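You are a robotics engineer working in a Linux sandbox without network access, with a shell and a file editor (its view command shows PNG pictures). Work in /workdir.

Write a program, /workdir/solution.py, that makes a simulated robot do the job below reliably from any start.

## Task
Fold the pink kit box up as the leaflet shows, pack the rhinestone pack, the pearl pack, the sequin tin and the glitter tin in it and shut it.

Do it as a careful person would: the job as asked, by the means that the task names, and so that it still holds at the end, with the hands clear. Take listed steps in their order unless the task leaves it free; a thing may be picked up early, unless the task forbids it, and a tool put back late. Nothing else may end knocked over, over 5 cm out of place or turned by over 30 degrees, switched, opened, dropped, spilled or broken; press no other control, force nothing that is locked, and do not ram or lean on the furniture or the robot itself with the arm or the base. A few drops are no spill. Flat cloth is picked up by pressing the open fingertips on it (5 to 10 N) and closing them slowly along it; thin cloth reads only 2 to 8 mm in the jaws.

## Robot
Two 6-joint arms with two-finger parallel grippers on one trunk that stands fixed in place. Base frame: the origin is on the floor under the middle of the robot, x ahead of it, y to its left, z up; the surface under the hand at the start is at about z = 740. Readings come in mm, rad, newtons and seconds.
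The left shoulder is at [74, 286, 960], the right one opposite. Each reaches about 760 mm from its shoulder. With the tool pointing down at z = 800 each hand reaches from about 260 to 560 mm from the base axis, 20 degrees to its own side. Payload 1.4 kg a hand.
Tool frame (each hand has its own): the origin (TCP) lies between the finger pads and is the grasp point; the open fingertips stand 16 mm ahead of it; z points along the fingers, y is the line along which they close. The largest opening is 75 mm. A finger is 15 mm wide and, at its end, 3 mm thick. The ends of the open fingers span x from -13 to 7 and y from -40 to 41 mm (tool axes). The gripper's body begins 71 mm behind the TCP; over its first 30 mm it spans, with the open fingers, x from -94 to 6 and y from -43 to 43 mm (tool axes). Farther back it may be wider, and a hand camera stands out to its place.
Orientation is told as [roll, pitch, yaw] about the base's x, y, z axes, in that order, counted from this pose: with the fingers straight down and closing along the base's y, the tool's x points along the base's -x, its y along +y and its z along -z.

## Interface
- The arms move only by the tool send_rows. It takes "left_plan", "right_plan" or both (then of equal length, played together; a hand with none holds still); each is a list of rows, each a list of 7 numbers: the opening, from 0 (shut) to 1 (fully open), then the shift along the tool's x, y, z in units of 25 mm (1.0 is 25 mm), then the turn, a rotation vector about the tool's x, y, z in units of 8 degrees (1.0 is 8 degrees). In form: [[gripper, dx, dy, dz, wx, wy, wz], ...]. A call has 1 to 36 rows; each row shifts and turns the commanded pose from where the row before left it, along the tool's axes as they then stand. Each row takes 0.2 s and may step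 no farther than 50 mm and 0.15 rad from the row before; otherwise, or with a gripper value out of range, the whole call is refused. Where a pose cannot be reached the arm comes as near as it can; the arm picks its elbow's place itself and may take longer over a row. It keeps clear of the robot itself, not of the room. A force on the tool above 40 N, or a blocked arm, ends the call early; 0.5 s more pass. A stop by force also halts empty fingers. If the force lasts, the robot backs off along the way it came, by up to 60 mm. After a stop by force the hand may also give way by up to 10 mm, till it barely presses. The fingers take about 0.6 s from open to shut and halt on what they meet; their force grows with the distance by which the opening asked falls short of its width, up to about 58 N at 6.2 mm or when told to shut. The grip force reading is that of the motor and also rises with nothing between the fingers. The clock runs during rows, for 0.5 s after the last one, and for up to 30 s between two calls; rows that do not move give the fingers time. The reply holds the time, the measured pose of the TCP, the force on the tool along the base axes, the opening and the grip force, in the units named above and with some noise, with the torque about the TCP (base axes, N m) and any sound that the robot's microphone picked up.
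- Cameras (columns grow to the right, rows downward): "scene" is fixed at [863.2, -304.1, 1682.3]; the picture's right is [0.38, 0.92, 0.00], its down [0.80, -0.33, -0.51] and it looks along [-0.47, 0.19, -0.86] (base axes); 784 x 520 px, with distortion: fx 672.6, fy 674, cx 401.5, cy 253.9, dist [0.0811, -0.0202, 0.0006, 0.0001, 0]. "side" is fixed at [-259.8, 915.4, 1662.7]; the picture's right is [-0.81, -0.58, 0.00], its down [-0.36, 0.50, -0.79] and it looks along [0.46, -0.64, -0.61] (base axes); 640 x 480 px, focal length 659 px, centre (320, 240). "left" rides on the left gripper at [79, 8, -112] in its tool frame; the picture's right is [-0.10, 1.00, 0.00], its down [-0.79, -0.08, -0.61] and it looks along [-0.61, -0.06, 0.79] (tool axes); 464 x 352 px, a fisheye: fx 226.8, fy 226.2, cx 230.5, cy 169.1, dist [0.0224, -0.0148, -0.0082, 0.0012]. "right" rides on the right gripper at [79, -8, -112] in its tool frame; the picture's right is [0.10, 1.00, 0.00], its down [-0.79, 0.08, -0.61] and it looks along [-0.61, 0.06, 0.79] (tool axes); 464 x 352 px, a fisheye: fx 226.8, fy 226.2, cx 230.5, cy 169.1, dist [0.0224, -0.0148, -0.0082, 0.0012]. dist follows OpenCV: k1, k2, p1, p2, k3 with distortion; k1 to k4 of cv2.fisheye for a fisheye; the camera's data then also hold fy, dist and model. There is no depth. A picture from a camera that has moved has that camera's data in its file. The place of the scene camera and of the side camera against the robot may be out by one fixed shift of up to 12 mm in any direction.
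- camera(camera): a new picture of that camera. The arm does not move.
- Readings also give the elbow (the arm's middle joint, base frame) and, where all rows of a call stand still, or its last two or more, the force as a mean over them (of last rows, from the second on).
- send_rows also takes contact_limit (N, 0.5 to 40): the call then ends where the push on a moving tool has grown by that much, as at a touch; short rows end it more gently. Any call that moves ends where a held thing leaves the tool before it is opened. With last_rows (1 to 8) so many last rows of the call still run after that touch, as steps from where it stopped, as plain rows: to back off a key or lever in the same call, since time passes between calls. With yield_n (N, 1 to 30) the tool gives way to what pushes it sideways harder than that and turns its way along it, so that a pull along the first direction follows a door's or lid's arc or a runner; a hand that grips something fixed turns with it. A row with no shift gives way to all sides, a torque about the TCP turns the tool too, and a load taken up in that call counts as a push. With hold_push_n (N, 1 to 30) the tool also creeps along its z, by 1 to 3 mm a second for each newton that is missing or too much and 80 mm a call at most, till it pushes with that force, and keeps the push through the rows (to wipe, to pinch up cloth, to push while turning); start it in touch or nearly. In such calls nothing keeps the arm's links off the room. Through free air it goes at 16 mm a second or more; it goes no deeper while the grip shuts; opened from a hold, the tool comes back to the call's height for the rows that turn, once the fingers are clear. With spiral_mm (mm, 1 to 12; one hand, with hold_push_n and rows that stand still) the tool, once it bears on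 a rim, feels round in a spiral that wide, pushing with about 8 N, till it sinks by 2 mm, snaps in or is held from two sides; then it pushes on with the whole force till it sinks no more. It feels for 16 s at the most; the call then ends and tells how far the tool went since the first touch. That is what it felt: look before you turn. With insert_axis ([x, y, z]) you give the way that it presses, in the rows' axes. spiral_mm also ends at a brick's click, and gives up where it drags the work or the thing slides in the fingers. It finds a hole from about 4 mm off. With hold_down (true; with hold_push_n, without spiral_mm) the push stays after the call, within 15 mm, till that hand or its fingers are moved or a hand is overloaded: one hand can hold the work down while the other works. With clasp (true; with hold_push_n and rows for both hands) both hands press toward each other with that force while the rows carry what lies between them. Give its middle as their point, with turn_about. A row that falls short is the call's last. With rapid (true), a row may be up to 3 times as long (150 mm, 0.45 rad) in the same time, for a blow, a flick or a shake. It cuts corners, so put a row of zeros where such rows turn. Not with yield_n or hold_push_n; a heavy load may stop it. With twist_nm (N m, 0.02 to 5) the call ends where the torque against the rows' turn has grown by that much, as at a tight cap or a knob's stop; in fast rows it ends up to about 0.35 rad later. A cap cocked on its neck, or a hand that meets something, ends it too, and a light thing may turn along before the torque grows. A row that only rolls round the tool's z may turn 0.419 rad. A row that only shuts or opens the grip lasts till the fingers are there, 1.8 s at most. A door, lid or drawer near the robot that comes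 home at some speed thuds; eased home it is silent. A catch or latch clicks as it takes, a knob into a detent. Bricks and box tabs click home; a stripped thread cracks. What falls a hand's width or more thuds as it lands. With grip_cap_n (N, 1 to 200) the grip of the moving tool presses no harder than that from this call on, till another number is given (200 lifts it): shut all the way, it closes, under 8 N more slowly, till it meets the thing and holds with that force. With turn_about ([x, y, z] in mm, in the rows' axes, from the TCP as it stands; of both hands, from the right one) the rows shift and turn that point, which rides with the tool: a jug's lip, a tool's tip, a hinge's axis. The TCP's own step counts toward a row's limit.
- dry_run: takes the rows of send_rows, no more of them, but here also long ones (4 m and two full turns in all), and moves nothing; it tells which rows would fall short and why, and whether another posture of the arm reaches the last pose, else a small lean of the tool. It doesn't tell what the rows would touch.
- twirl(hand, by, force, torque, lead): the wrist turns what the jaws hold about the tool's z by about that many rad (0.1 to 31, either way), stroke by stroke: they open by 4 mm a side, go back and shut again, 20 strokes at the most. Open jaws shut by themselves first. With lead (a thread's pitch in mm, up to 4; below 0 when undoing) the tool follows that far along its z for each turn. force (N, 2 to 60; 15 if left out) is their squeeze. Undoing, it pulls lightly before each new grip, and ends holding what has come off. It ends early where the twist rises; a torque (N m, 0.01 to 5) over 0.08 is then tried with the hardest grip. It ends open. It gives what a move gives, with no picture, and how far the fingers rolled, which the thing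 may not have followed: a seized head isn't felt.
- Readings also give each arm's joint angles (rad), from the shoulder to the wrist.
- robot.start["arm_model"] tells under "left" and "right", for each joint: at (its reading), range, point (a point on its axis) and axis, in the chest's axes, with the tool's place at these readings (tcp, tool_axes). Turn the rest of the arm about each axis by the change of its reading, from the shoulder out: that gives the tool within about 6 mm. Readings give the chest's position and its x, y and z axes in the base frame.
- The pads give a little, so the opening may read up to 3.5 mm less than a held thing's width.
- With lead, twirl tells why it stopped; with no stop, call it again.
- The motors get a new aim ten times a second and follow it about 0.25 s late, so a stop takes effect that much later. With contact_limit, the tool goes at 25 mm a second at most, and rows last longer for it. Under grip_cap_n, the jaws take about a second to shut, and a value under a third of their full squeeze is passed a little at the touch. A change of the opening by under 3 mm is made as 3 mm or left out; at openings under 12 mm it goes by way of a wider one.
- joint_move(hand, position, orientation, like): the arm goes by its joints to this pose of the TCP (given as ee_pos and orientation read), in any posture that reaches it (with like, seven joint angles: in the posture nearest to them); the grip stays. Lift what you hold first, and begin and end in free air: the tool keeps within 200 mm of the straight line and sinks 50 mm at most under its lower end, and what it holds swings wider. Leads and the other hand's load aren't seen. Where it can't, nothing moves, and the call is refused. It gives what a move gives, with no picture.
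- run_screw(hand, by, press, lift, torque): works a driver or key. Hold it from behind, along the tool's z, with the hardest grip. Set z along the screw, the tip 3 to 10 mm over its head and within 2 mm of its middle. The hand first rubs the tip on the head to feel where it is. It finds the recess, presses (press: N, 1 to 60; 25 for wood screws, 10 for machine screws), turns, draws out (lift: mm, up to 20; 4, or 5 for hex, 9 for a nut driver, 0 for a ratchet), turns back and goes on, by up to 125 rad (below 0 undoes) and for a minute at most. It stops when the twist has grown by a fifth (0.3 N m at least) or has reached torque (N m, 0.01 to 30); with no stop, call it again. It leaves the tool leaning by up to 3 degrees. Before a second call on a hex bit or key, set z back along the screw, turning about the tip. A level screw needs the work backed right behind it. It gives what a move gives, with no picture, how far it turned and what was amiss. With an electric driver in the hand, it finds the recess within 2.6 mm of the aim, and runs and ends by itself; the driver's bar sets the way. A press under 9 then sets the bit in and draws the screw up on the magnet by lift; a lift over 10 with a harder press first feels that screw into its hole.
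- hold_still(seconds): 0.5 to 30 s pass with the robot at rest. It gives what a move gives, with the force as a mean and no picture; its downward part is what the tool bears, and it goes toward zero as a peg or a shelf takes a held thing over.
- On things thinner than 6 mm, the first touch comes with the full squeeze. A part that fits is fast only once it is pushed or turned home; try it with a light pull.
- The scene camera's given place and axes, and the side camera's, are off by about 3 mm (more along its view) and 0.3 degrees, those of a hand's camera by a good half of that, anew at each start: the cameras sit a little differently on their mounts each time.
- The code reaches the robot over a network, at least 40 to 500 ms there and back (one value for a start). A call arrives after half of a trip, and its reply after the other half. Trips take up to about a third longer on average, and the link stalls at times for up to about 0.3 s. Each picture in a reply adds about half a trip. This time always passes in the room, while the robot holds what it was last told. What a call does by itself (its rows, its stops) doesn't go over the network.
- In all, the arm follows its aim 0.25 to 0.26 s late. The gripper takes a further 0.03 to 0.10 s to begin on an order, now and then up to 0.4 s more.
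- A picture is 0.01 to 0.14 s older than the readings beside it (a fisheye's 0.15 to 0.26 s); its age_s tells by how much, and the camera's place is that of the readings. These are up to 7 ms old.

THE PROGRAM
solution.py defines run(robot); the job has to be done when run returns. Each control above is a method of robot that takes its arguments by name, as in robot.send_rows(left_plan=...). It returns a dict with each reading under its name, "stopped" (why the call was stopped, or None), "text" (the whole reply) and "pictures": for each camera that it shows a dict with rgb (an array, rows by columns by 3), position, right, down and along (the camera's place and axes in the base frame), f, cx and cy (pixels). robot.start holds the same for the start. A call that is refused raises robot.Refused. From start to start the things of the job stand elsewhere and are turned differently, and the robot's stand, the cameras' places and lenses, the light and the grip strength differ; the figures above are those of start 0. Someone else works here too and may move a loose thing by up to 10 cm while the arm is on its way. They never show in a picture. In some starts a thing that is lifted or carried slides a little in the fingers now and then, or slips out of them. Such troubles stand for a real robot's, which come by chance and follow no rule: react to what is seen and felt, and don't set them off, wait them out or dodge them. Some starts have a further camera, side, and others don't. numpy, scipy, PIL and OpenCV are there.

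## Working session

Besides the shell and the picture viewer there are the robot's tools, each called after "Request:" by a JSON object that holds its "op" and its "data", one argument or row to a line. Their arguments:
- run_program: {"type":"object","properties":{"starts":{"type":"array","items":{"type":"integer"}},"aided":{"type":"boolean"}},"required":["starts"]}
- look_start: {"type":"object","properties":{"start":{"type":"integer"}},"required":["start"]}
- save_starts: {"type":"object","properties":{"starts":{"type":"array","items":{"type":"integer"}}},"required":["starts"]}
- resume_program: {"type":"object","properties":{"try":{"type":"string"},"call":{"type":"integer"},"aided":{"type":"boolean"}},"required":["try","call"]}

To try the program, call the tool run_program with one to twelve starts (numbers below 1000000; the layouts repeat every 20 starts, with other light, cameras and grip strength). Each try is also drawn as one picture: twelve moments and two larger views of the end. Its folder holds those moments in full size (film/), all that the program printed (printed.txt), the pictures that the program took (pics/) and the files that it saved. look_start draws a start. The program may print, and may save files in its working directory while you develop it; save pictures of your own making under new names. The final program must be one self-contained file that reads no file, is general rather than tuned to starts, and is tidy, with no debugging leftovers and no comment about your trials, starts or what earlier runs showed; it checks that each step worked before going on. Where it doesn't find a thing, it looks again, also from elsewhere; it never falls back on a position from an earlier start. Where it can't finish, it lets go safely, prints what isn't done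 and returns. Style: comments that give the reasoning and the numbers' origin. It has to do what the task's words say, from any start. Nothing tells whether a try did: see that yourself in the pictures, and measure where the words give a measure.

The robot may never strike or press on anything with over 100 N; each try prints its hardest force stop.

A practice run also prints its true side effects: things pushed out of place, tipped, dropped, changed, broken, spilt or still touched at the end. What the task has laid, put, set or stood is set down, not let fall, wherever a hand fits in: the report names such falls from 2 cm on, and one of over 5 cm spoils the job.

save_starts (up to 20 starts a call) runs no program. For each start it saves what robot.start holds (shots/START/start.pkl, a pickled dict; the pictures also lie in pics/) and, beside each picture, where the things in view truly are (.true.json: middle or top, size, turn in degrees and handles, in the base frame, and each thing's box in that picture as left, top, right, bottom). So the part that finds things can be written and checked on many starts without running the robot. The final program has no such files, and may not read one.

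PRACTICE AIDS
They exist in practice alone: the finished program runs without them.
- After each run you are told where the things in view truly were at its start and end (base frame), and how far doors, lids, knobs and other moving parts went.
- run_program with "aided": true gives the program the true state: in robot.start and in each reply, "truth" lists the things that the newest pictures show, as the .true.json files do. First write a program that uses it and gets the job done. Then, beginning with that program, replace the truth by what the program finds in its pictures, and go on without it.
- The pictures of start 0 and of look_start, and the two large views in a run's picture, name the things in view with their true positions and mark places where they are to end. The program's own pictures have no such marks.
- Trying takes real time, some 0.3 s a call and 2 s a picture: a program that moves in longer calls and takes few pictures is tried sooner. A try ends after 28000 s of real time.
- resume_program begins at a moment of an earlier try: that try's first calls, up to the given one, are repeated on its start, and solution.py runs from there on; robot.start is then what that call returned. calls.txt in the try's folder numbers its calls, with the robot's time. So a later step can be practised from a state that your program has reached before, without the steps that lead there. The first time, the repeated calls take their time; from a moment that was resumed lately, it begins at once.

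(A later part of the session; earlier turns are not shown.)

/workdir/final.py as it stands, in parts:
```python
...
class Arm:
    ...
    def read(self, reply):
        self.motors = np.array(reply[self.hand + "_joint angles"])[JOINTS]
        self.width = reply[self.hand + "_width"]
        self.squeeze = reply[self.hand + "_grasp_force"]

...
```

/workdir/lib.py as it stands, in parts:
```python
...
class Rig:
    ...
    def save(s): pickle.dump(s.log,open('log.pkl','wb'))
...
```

View /workdir/runs/089_start101/film.png

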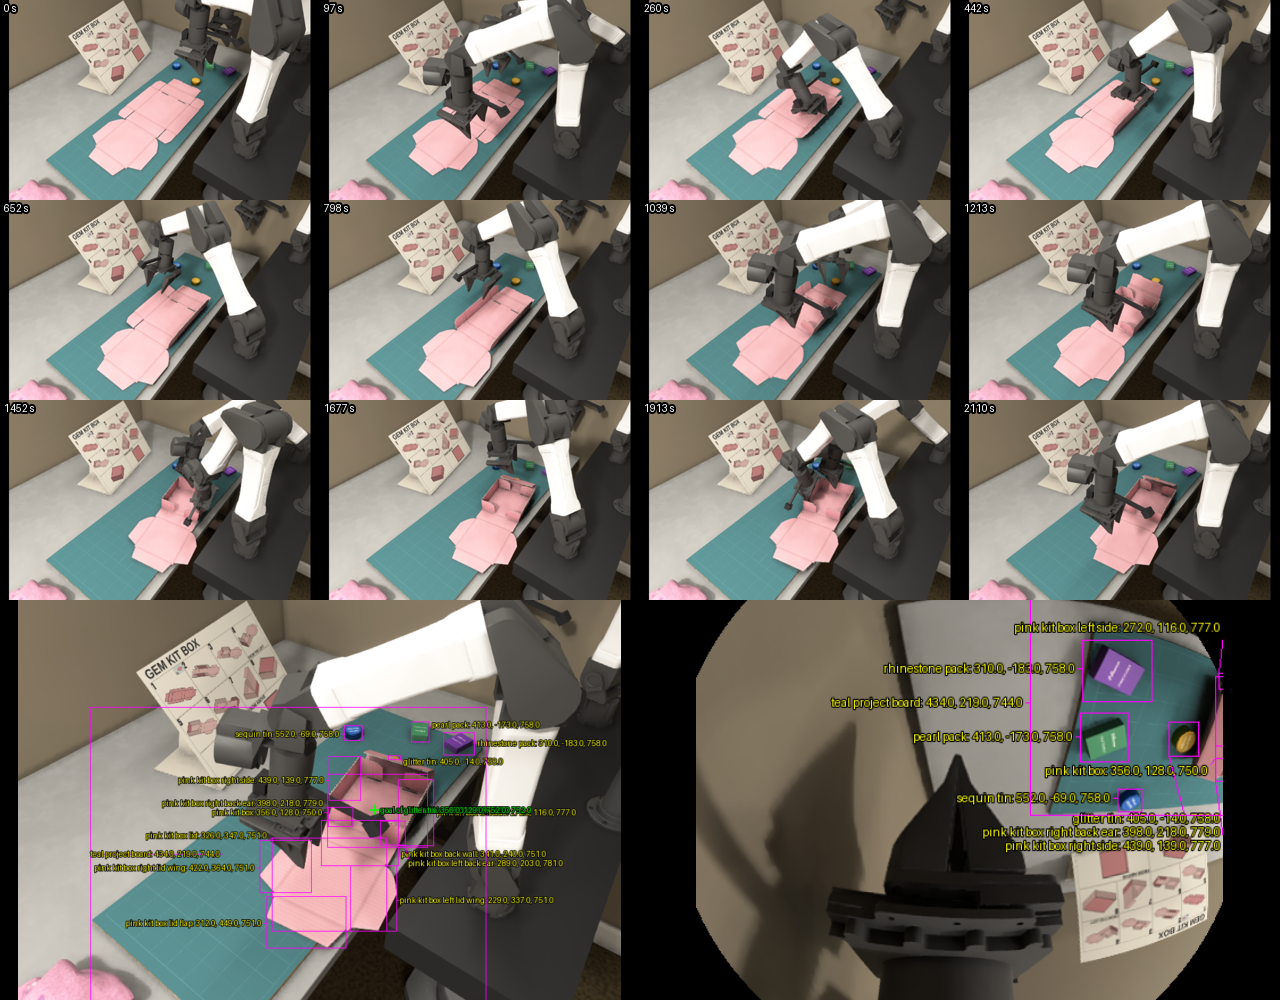

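```bash
cd /workdir && ls runs/089_start101/pics | grep -E "left|right" | grep png | tail -14; awk '$2>1180' runs/089_start101/calls.txt | awk '{printf "%s:%s:%s ", $1,$2,substr($4,1,4)} END{print ""}' | cut -c1-6000
```

```text
473_left.png
476_left.png
483_left.png
504_left.png
525_left.png
539_left.png
558_right.png
579_left.png
602_left.png
623_left.png
699_left.png
773_left.png
857_left.png
928_left.png
565:1182.8:join 566:1190.8:send 567:1191.9:send 568:1195.0:send 569:1197.4:send 570:1202.1:hold 571:1205.3:send 572:1207.6:join 573:1212.7:send 574:1212.8:came 575:1213.0:came 576:1216.6:join 577:1221.7:send 578:1224.8:send 579:1229.1:send 580:1230.0:send 581:1232.6:send 582:1233.8:hold 583:1233.9:came 584:1234.1:came 585:1234.3:came 586:1235.8:join 587:1239.0:send 588:1242.2:send 589:1244.8:send 590:1245.7:join 591:1249.2:send 592:1255.3:send 593:1256.7:send 594:1258.2:send 595:1259.0:send 596:1261.0:send 597:1262.5:send 598:1264.8:send 599:1265.6:join 600:1266.5:join 601:1268.1:send 602:1269.5:send 603:1271.3:send 604:1274.0:hold 605:1277.2:send 606:1278.5:send 607:1279.7:send 608:1282.2:send 609:1283.8:hold 610:1286.7:send 611:1287.7:send 612:1288.8:send 613:1290.8:send 614:1292.5:hold 615:1295.2:send 616:1296.3:send 617:1297.8:send 618:1300.1:send 619:1301.7:hold 620:1304.0:send 621:1305.0:send 622:1306.3:send 623:1308.7:send 624:1310.5:hold 625:1312.9:send 626:1314.0:send 627:1315.1:send 628:1317.4:send 629:1319.1:hold 630:1322.2:send 631:1323.2:send 632:1324.3:send 633:1326.2:send 634:1327.8:hold 635:1332.0:send 636:1333.6:send 637:1335.7:send 638:1337.2:send 639:1339.9:hold 640:1342.6:send 641:1343.7:send 642:1345.7:send 643:1347.2:send 644:1349.8:hold 645:1352.4:send 646:1353.5:send 647:1355.5:send 648:1357.0:send 649:1359.6:hold 650:1362.3:send 651:1366.1:send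 652:1367.1:join 653:1371.1:send 654:1372.0:join 655:1377.5:send 656:1378.6:hold 657:1378.7:came 658:1378.9:came 659:1379.1:came 660:1386.9:join 661:1392.3:send 662:1395.3:send 663:1397.3:send 664:1398.2:join 665:1402.1:send 666:1406.9:send 667:1408.4:send 668:1409.8:send 669:1411.3:send 670:1412.9:send 671:1414.4:send 672:1416.2:send 673:1417.0:join 674:1417.9:join 675:1419.5:send 676:1421.0:send 677:1423.6:hold 678:1425.9:send 679:1427.0:send 680:1428.0:send 681:1430.1:send 682:1431.7:hold 683:1434.3:send 684:1435.3:send 685:1436.4:send 686:1438.2:send 687:1439.9:hold 688:1442.4:send 689:1443.4:send 690:1444.9:send 691:1447.0:send 692:1448.6:hold 693:1451.1:send 694:1452.1:send 695:1453.2:send 696:1455.0:send 697:1456.7:hold 698:1459.2:send 699:1460.3:send 700:1461.4:send 701:1463.2:send 702:1464.9:hold 703:1467.3:send 704:1468.4:send 705:1469.4:send 706:1471.3:send 707:1472.9:hold 708:1476.6:send 709:1478.1:send 710:1480.1:send 711:1481.6:send 712:1484.2:hold 713:1486.9:send 714:1487.9:send 715:1490.0:send 716:1491.4:send 717:1494.1:hold 718:1496.8:send 719:1497.8:send 720:1499.9:send 721:1501.3:send 722:1504.0:hold 723:1506.8:send 724:1509.9:send 725:1510.9:join 726:1515.0:send 727:1515.8:join 728:1521.3:send 729:1522.4:hold 730:1522.5:came 731:1522.7:came 732:1522.9:came 733:1530.4:join 734:1535.9:send 735:1539.1:send 736:1540.8:send 737:1541.7:join 738:1545.5:send 739:1550.2:send 740:1551.4:send 741:1553.0:send 742:1554.9:send 743:1556.4:send 744:1558.3:send 745:1559.2:join 746:1560.1:join 747:1562.0:send 748:1564.0:send 749:1565.4:send 750:1566.6:send 751:1567.5:join 752:1568.3:join 753:1570.2:send 754:1572.1:send 755:1573.4:send 756:1576.0:hold 757:1578.7:send 758:1579.8:send 759:1580.6:send 760:1582.4:send 761:1584.1:hold 762:1586.5:send 763:1587.6:send 764:1588.6:send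 765:1591.1:send 766:1592.7:hold 767:1595.1:send 768:1596.1:send 769:1597.2:send 770:1599.6:send 771:1601.2:hold 772:1603.7:send 773:1604.8:send 774:1605.8:send 775:1607.7:send 776:1609.3:hold 777:1611.8:send 778:1612.8:send 779:1614.0:send 780:1616.5:send 781:1618.2:hold 782:1620.6:send 783:1621.7:send 784:1623.1:send 785:1625.0:send 786:1626.6:hold 787:1631.1:send 788:1632.5:send 789:1634.6:send 790:1636.0:send 791:1638.7:hold 792:1641.4:send 793:1642.5:send 794:1644.5:send 795:1645.9:send 796:1648.6:hold 797:1651.2:send 798:1652.3:send 799:1654.4:send 800:1655.8:send 801:1658.5:hold 802:1661.1:send 803:1664.4:send 804:1665.3:join 805:1669.4:send 806:1670.2:join 807:1675.7:send 808:1676.8:hold 809:1677.0:came 810:1677.2:came 811:1677.4:came 812:1683.3:join 813:1688.8:send 814:1691.8:send 815:1693.9:send 816:1694.8:join 817:1698.6:send 818:1703.1:send 819:1704.5:send 820:1706.0:send 821:1707.5:send 822:1709.1:send 823:1710.6:send 824:1712.0:send 825:1713.3:send 826:1715.9:hold 827:1718.5:send 828:1719.5:send 829:1720.5:send 830:1722.6:send 831:1724.2:hold 832:1726.7:send 833:1727.8:send 834:1729.0:send 835:1730.8:send 836:1732.5:hold 837:1735.1:send 838:1736.7:send 839:1737.8:send 840:1739.8:send 841:1741.5:hold 842:1744.2:send 843:1745.2:send 844:1746.3:send 845:1748.3:send 846:1749.9:hold 847:1752.2:send 848:1753.3:send 849:1754.3:send 850:1756.2:send 851:1757.8:hold 852:1760.5:send 853:1762.0:send 854:1762.9:send 855:1764.8:send 856:1766.4:hold 857:1770.0:send 858:1771.5:send 859:1773.6:send 860:1775.0:send 861:1777.6:hold 862:1780.5:send 863:1781.5:send 864:1783.6:send 865:1785.1:send 866:1787.7:hold 867:1790.4:send 868:1791.4:send 869:1793.5:send 870:1794.9:send 871:1797.6:hold 872:1800.3:send 873:1804.2:send 874:1805.2:join 875:1809.3:send 876:1810.2:join 877:1815.7:send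 878:1816.8:hold 879:1817.0:came 880:1817.1:came 881:1817.4:came 882:1825.0:join 883:1830.5:send 884:1833.7:send 885:1835.4:send 886:1836.2:join 887:1839.9:send 888:1844.6:send 889:1846.5:send 890:1847.9:send 891:1849.4:send 892:1850.8:send 893:1853.2:send 894:1854.0:join 895:1854.9:join 896:1856.5:send 897:1858.5:send 898:1859.3:join 899:1860.2:join 900:1861.9:send 901:1863.3:send 902:1864.6:send 903:1867.2:hold 904:1869.5:send 905:1870.6:send 906:1871.7:send 907:1873.6:send 908:1875.2:hold 909:1877.5:send 910:1878.5:send 911:1879.8:send 912:1881.6:send 913:1883.2:hold 914:1885.7:send 915:1887.3:send 916:1888.3:send 917:1890.4:send 918:1892.0:hold 919:1894.6:send 920:1895.7:send 921:1896.7:send 922:1898.8:send 923:1900.4:hold 924:1903.0:send 925:1904.3:send 926:1905.3:send 927:1907.7:send 928:1909.3:hold 929:1912.3:send 930:1913.3:send 931:1914.4:send 932:1916.3:send 933:1917.9:hold 934:1921.6:send 935:1923.0:send 936:1925.1:send 937:1926.5:send 938:1929.2:hold 939:1931.9:send 
```

```bash
cd /workdir && python - <<'E'
from PIL import Image
import glob
fs=sorted(glob.glob('runs/089_start101/pics/*_left.png')+glob.glob('runs/089_start101/pics/*_right.png'))[-8:]
W=Image.new('RGB',(4*480,2*480))
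for i,f in enumerate(fs):
    im=Image.open(f).crop((90,10,370,290)).resize((480,480),Image.LANCZOS)
    W.paste(im,((i%4)*480,(i//4)*480))
W.save('v/a.png'); print(fs)
E
```

```text
['runs/089_start101/pics/558_right.png', 'runs/089_start101/pics/579_left.png', 'runs/089_start101/pics/602_left.png', 'runs/089_start101/pics/623_left.png', 'runs/089_start101/pics/699_left.png', 'runs/089_start101/pics/773_left.png', 'runs/089_start101/pics/857_left.png', 'runs/089_start101/pics/928_left.png']
```

View /workdir/v/a.png

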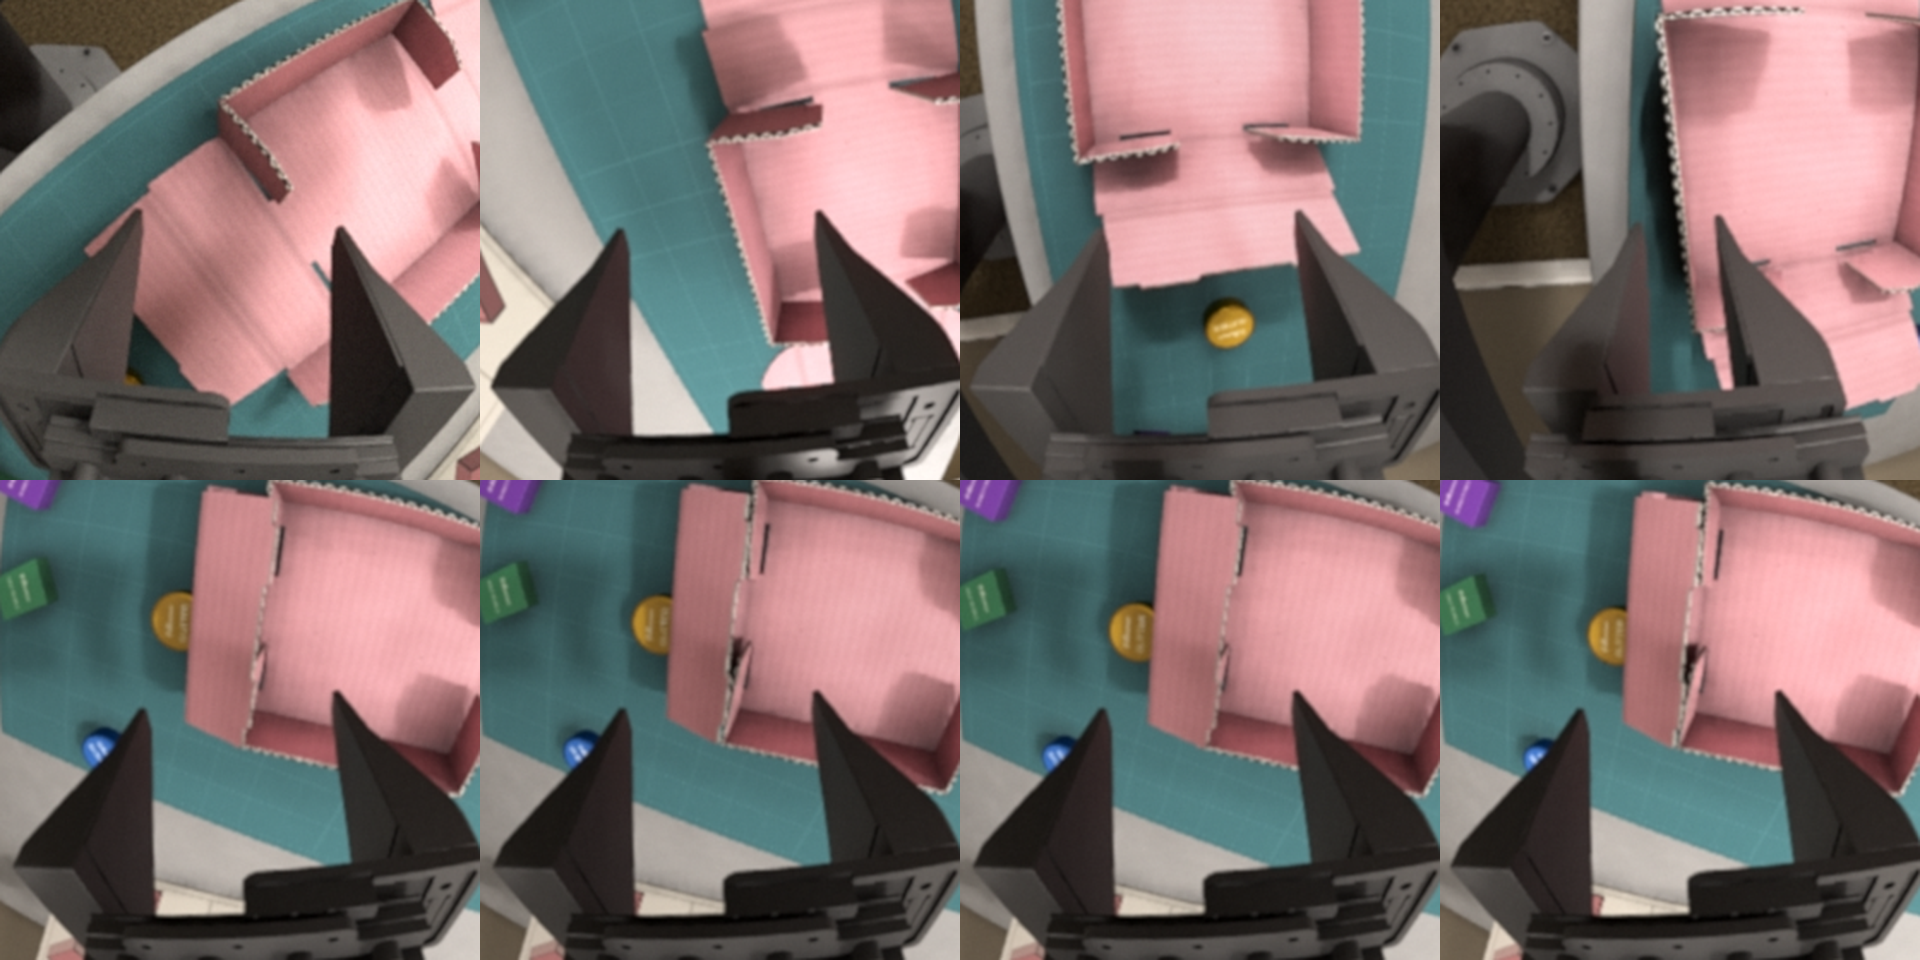

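```bash
cd /workdir && python - <<'E'
from PIL import Image, ImageDraw
import glob,json
fs=sorted(glob.glob('runs/089_start103/pics/*.png'),key=lambda f:int(f.split('/')[-1].split('_')[0]))
print(len(fs)); print(' '.join(f.split('/')[-1][:-4] for f in fs if 'left' in f or 'right' in f))
print(open(fs[-1][:-4]+'.json').read()[:600])
E
awk '$2>1850 && $2<2700' runs/089_start103/calls.txt | awk '{printf "%s:%d%s ", $1,$2,substr($4,1,1)} END{print ""}' | cut -c1-6000
```

```text
534
000_left 000_right 014_right 021_right 028_right 035_right 042_right 049_right 056_right 063_right 070_right 077_right 084_right 091_right 100_left 107_left 114_left 120_left 126_left 132_left 139_left 145_left 151_left 158_left 164_left 169_left 173_left 190_left 193_left 213_left 216_left 236_left 240_left 252_left 255_left 267_left 270_left 284_left 290_left 293_left 310_left 313_left 331_left 334_left 351_left 354_left 372_left 375_left 394_left 397_left 416_left 419_left 430_left 433_left 443_left 446_left 457_left 460_left 471_left 474_left 480_left 502_left 516_left 537_left 551_left 570_right 584_left 602_right 622_right 645_left 659_left 689_left 696_left 699_left 714_left 717_left 736_left 739_left 758_left 761_left 768_left 771_left 786_left 789_left 806_left 809_left 827_left 830_left 841_left 844_left 854_left 857_left 871_left 878_left 881_left 895_left 898_left 916_left 919_left 939_left 942_left 966_left 969_left 979_left 982_left 992_left 999_left 1009_right 1016_right 1026_right 1034_left 1041_left 1051_right 1059_right 1075_left 1089_right 1098_right 1110_right 1115_right 1127_right 1140_right 1149_right 1157_right 1169_right 1174_right 1186_right 1191_right 1203_right 1208_right 1220_right 1233_right 1242_right 1250_right 1262_right 1267_right 1279_right 1284_right 1296_right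 1301_right 1313_right 1326_right 1335_right 1343_right 1355_right 1360_right 1372_right 1377_right 1389_right 1394_right 1406_right 1419_right 1428_right 1436_right 1448_right 1453_right 1465_right 1470_right 1482_right 1487_right 1499_right 1512_right 1521_right 1529_right 1541_right 1546_right 1558_right 1563_right 1575_right 1580_right 1592_right 1605_right 1614_right 1622_right 1634_right 1639_right 1651_right 1656_right 1668_right 1673_right 1685_right 1698_right 1707_right 1715_right 1727_right 1732_right 1744_right 1749_right 1761_right 1766_right 1778_right
{"position": [-315.5, 861.6, 1705.8], "right": [-0.7679, -0.6406, 0.0], "down": [-0.4289, 0.5141, -0.7428], "along": [0.4758, -0.5704, -0.6695], "f": 659.4, "cx": 320.0, "cy": 240.0, "age_s": 0.098}
792:1850s 793:1852h 794:1852c 795:1852c 796:1853c 797:1857s 798:1865s 799:1867s 800:1874h 801:1878s 802:1879j 803:1882s 804:1883h 805:1883c 806:1886s 807:1887h 808:1887c 809:1888c 810:1889c 811:1892s 812:1899s 813:1909h 814:1913s 815:1914j 816:1916s 817:1918h 818:1918c 819:1920s 820:1922h 821:1922c 822:1923c 823:1923c 824:1927j 825:1932s 826:1933c 827:1933c 828:1936j 829:1942s 830:1945s 831:1948s 832:1949s 833:1952s 834:1953h 835:1953c 836:1954c 837:1954c 838:1956j 839:1957j 840:1960s 841:1962h 842:1962c 843:1964s 844:1966h 845:1966c 846:1967c 847:1967c 848:1971s 849:1976s 850:1978s 851:1979s 852:1981s 853:1983s 854:1991h 855:1994s 856:1996j 857:1998s 858:1999h 859:2000c 860:2002s 861:2003h 862:2004c 863:2004c 864:2005c 865:2008s 866:2013s 867:2015s 868:2016s 869:2018s 870:2020s 871:2022s 872:2024s 873:2026s 874:2028s 875:2036h 876:2039s 877:2041j 878:2043s 879:2044h 880:2045c 881:2047s 882:2048h 883:2049c 884:2049c 885:2050c 886:2053s 887:2058s 888:2060s 889:2061s 890:2063s 891:2064s 892:2066s 893:2068s 894:2070s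 895:2071s 896:2074s 897:2075j 898:2076j 899:2080s 900:2081j 901:2083s 902:2085h 903:2085c 904:2087s 905:2088h 906:2089c 907:2089c 908:2090c 909:2093s 910:2099s 911:2101s 912:2102s 913:2103s 914:2105s 915:2107s 916:2108s 917:2110s 918:2111s 919:2113s 920:2115s 921:2117s 922:2119s 923:2121s 924:2122s 925:2130h 926:2135s 927:2136j 928:2138s 929:2139h 930:2140c 931:2142s 932:2143h 933:2143c 934:2144c 935:2145c 936:2148s 937:2156s 938:2166h 939:2170s 940:2171j 941:2173s 942:2174h 943:2175c 944:2177s 945:2178h 946:2179c 947:2179c 948:2180c 949:2183j 950:2188s 951:2188c 952:2189c 953:2191j 954:2197s 955:2198h 956:2198c 957:2202s 958:2205s 959:2209s 960:2212s 961:2216s 962:2217h 963:2217c 964:2218c 965:2218c 966:2220j 967:2225s 968:2225c 969:2226c 970:2228j 971:2234s 972:2235h 973:2235c 974:2239s 975:2242s 976:2245s 977:2248s 978:2252s 979:2254h 980:2254c 981:2255c 982:2255c 983:2257j 984:2263s 985:2263c 986:2264c 987:2265j 988:2271s 989:2272h 990:2273c 991:2273c 992:2274c 993:2276j 994:2281s 995:2282j 996:2287s 997:2289h 998:2289c 999:2293s 1000:2296s 1001:2300s 1002:2303s 1003:2307s 1004:2308h 1005:2308c 1006:2309c 1007:2309c 1008:2311j 1009:2316s 1010:2316c 1011:2317c 1012:2319j 1013:2324s 1014:2325h 1015:2326c 1016:2329s 1017:2332s 1018:2341s 1019:2344s 1020:2347s 1021:2351s 1022:2352h 1023:2352c 1024:2353c 1025:2353c 1026:2355j 1027:2361s 1028:2361c 1029:2362c 1030:2365c 1031:2366c 1032:2368j 1033:2373s 1034:2376s 1035:2378s 1036:2380s 1037:2382s 1038:2384h 1039:2384c 1040:2385c 1041:2385c 1042:2387j 1043:2392s 1044:2393j 1045:2397s 1046:2400s 1047:2403s 1048:2404j 1049:2408s 1050:2411s 1051:2415s 1052:2416h 1053:2417c 1054:2417c 1055:2418c 1056:2423s 1057:2431s 1058:2436s 1059:2439s 1060:2441s 1061:2442h 1062:2442c 1063:2443c 1064:2444c 1065:2453s 1066:2454s 1067:2456s 1068:2458s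 1069:2462s 1070:2464s 1071:2473h 1072:2477s 1073:2479h 1074:2479c 1075:2479c 1076:2480c 1077:2483s 1078:2484h 1079:2485c 1080:2485c 1081:2486c 1082:2495s 1083:2496s 1084:2498s 1085:2500s 1086:2503s 1087:2506s 1088:2515h 1089:2519s 1090:2520h 1091:2521c 1092:2521c 1093:2522c 1094:2526s 1095:2527j 1096:2530s 1097:2532j 1098:2535s 1099:2535c 1100:2536c 1101:2541j 1102:2545s 1103:2546h 1104:2547c 1105:2547c 1106:2548c 1107:2555j 1108:2558s 1109:2561s 1110:2562j 1111:2564s 1112:2566h 1113:2566c 1114:2567c 1115:2567c 1116:2571s 1117:2575s 1118:2579s 1119:2581s 1120:2582h 1121:2583c 1122:2583c 1123:2584c 1124:2592s 1125:2594s 1126:2596s 1127:2598s 1128:2601s 1129:2604s 1130:2613h 1131:2617s 1132:2618h 1133:2619c 1134:2619c 1135:2620c 1136:2622s 1137:2623h 1138:2624c 1139:2624c 1140:2625c 1141:2634s 1142:2635s 1143:2637s 1144:2639s 1145:2643s 1146:2645s 1147:2654h 1148:2658s 1149:2660h 1150:2660c 1151:2661c 1152:2661c 1153:2664s 1154:2665h 1155:2665c 1156:2666c 1157:2666c 1158:2675s 1159:2677s 1160:2679s 1161:2681s 1162:2684s 1163:2687s 1164:2696h 
```

View /workdir/runs/089_start103/film.png

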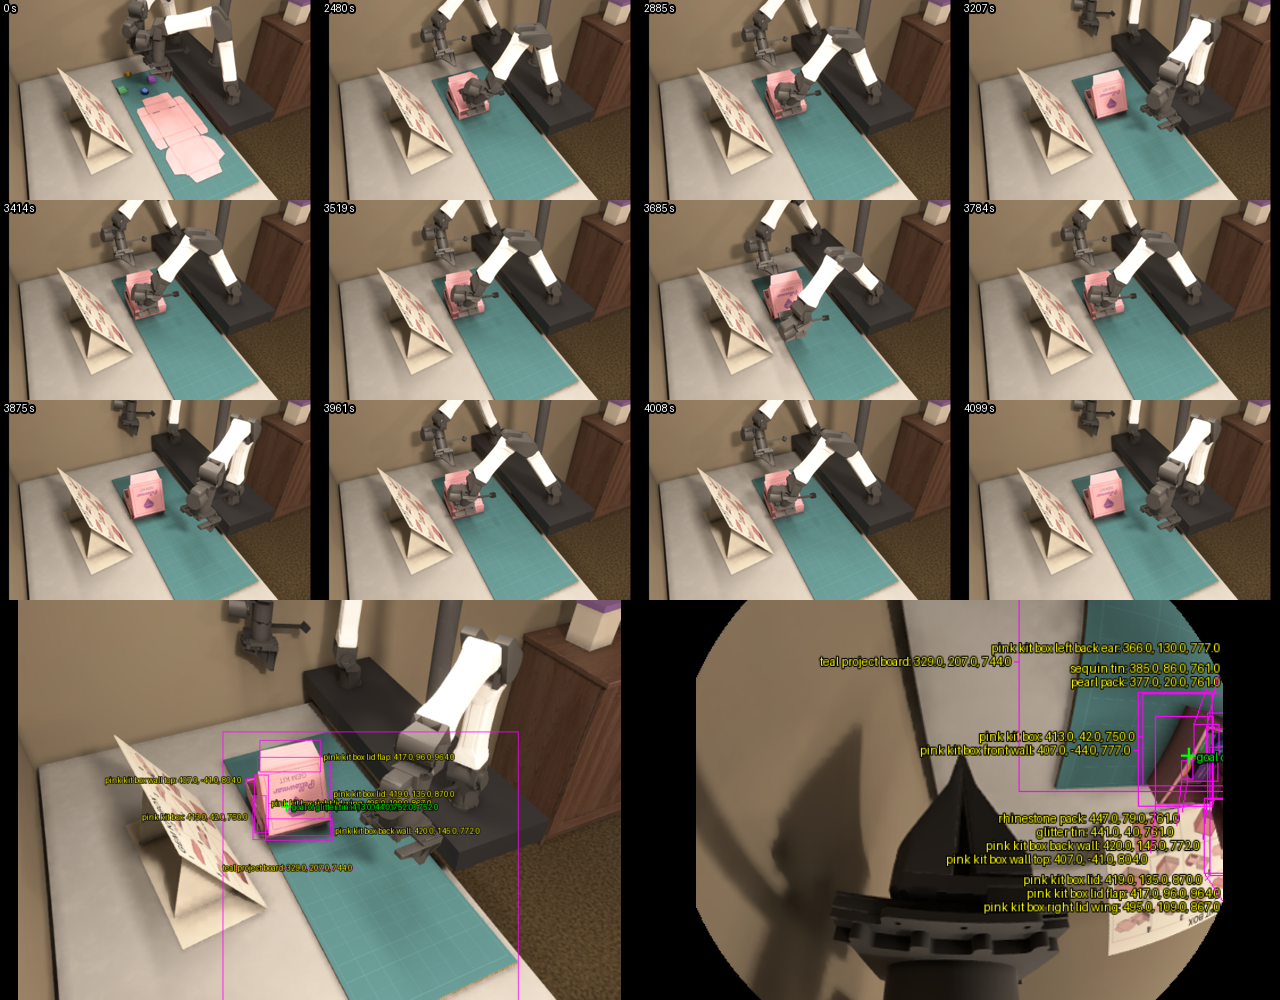

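```bash
cd /workdir && python - <<'E'
from PIL import Image, ImageDraw
import glob,json
ids=[1089,1098,1110,1115,1127,1140,1149,1157]
W=Image.new('RGB',(4*464,3*352))
for i,k in enumerate(ids):
    im=Image.open(f'runs/089_start103/pics/{k}_right.png'); ImageDraw.Draw(im).text((5,5),str(k),fill='yellow')
    W.paste(im,((i%4)*464,(i//4)*352))
fs=sorted(glob.glob('runs/089_start103/pics/*_scene.png'),key=lambda f:int(f.split('/')[-1].split('_')[0]))
fs=[f for f in fs if 1060<int(f.split('/')[-1].split('_')[0])<1130]; print(fs)
for i,f in enumerate(fs[1:5]):
    im=Image.open(f).crop((260,130,570,365)).resize((464,352)); ImageDraw.Draw(im).text((5,5),f[-14:],fill='yellow')
    W.paste(im,(i*464,704))
W.save('v/a.png')
E
```

```text
['runs/089_start103/pics/1064_scene.png', 'runs/089_start103/pics/1066_scene.png', 'runs/089_start103/pics/1076_scene.png', 'runs/089_start103/pics/1090_scene.png', 'runs/089_start103/pics/1099_scene.png', 'runs/089_start103/pics/1111_scene.png', 'runs/089_start103/pics/1116_scene.png', 'runs/089_start103/pics/1128_scene.png']
```

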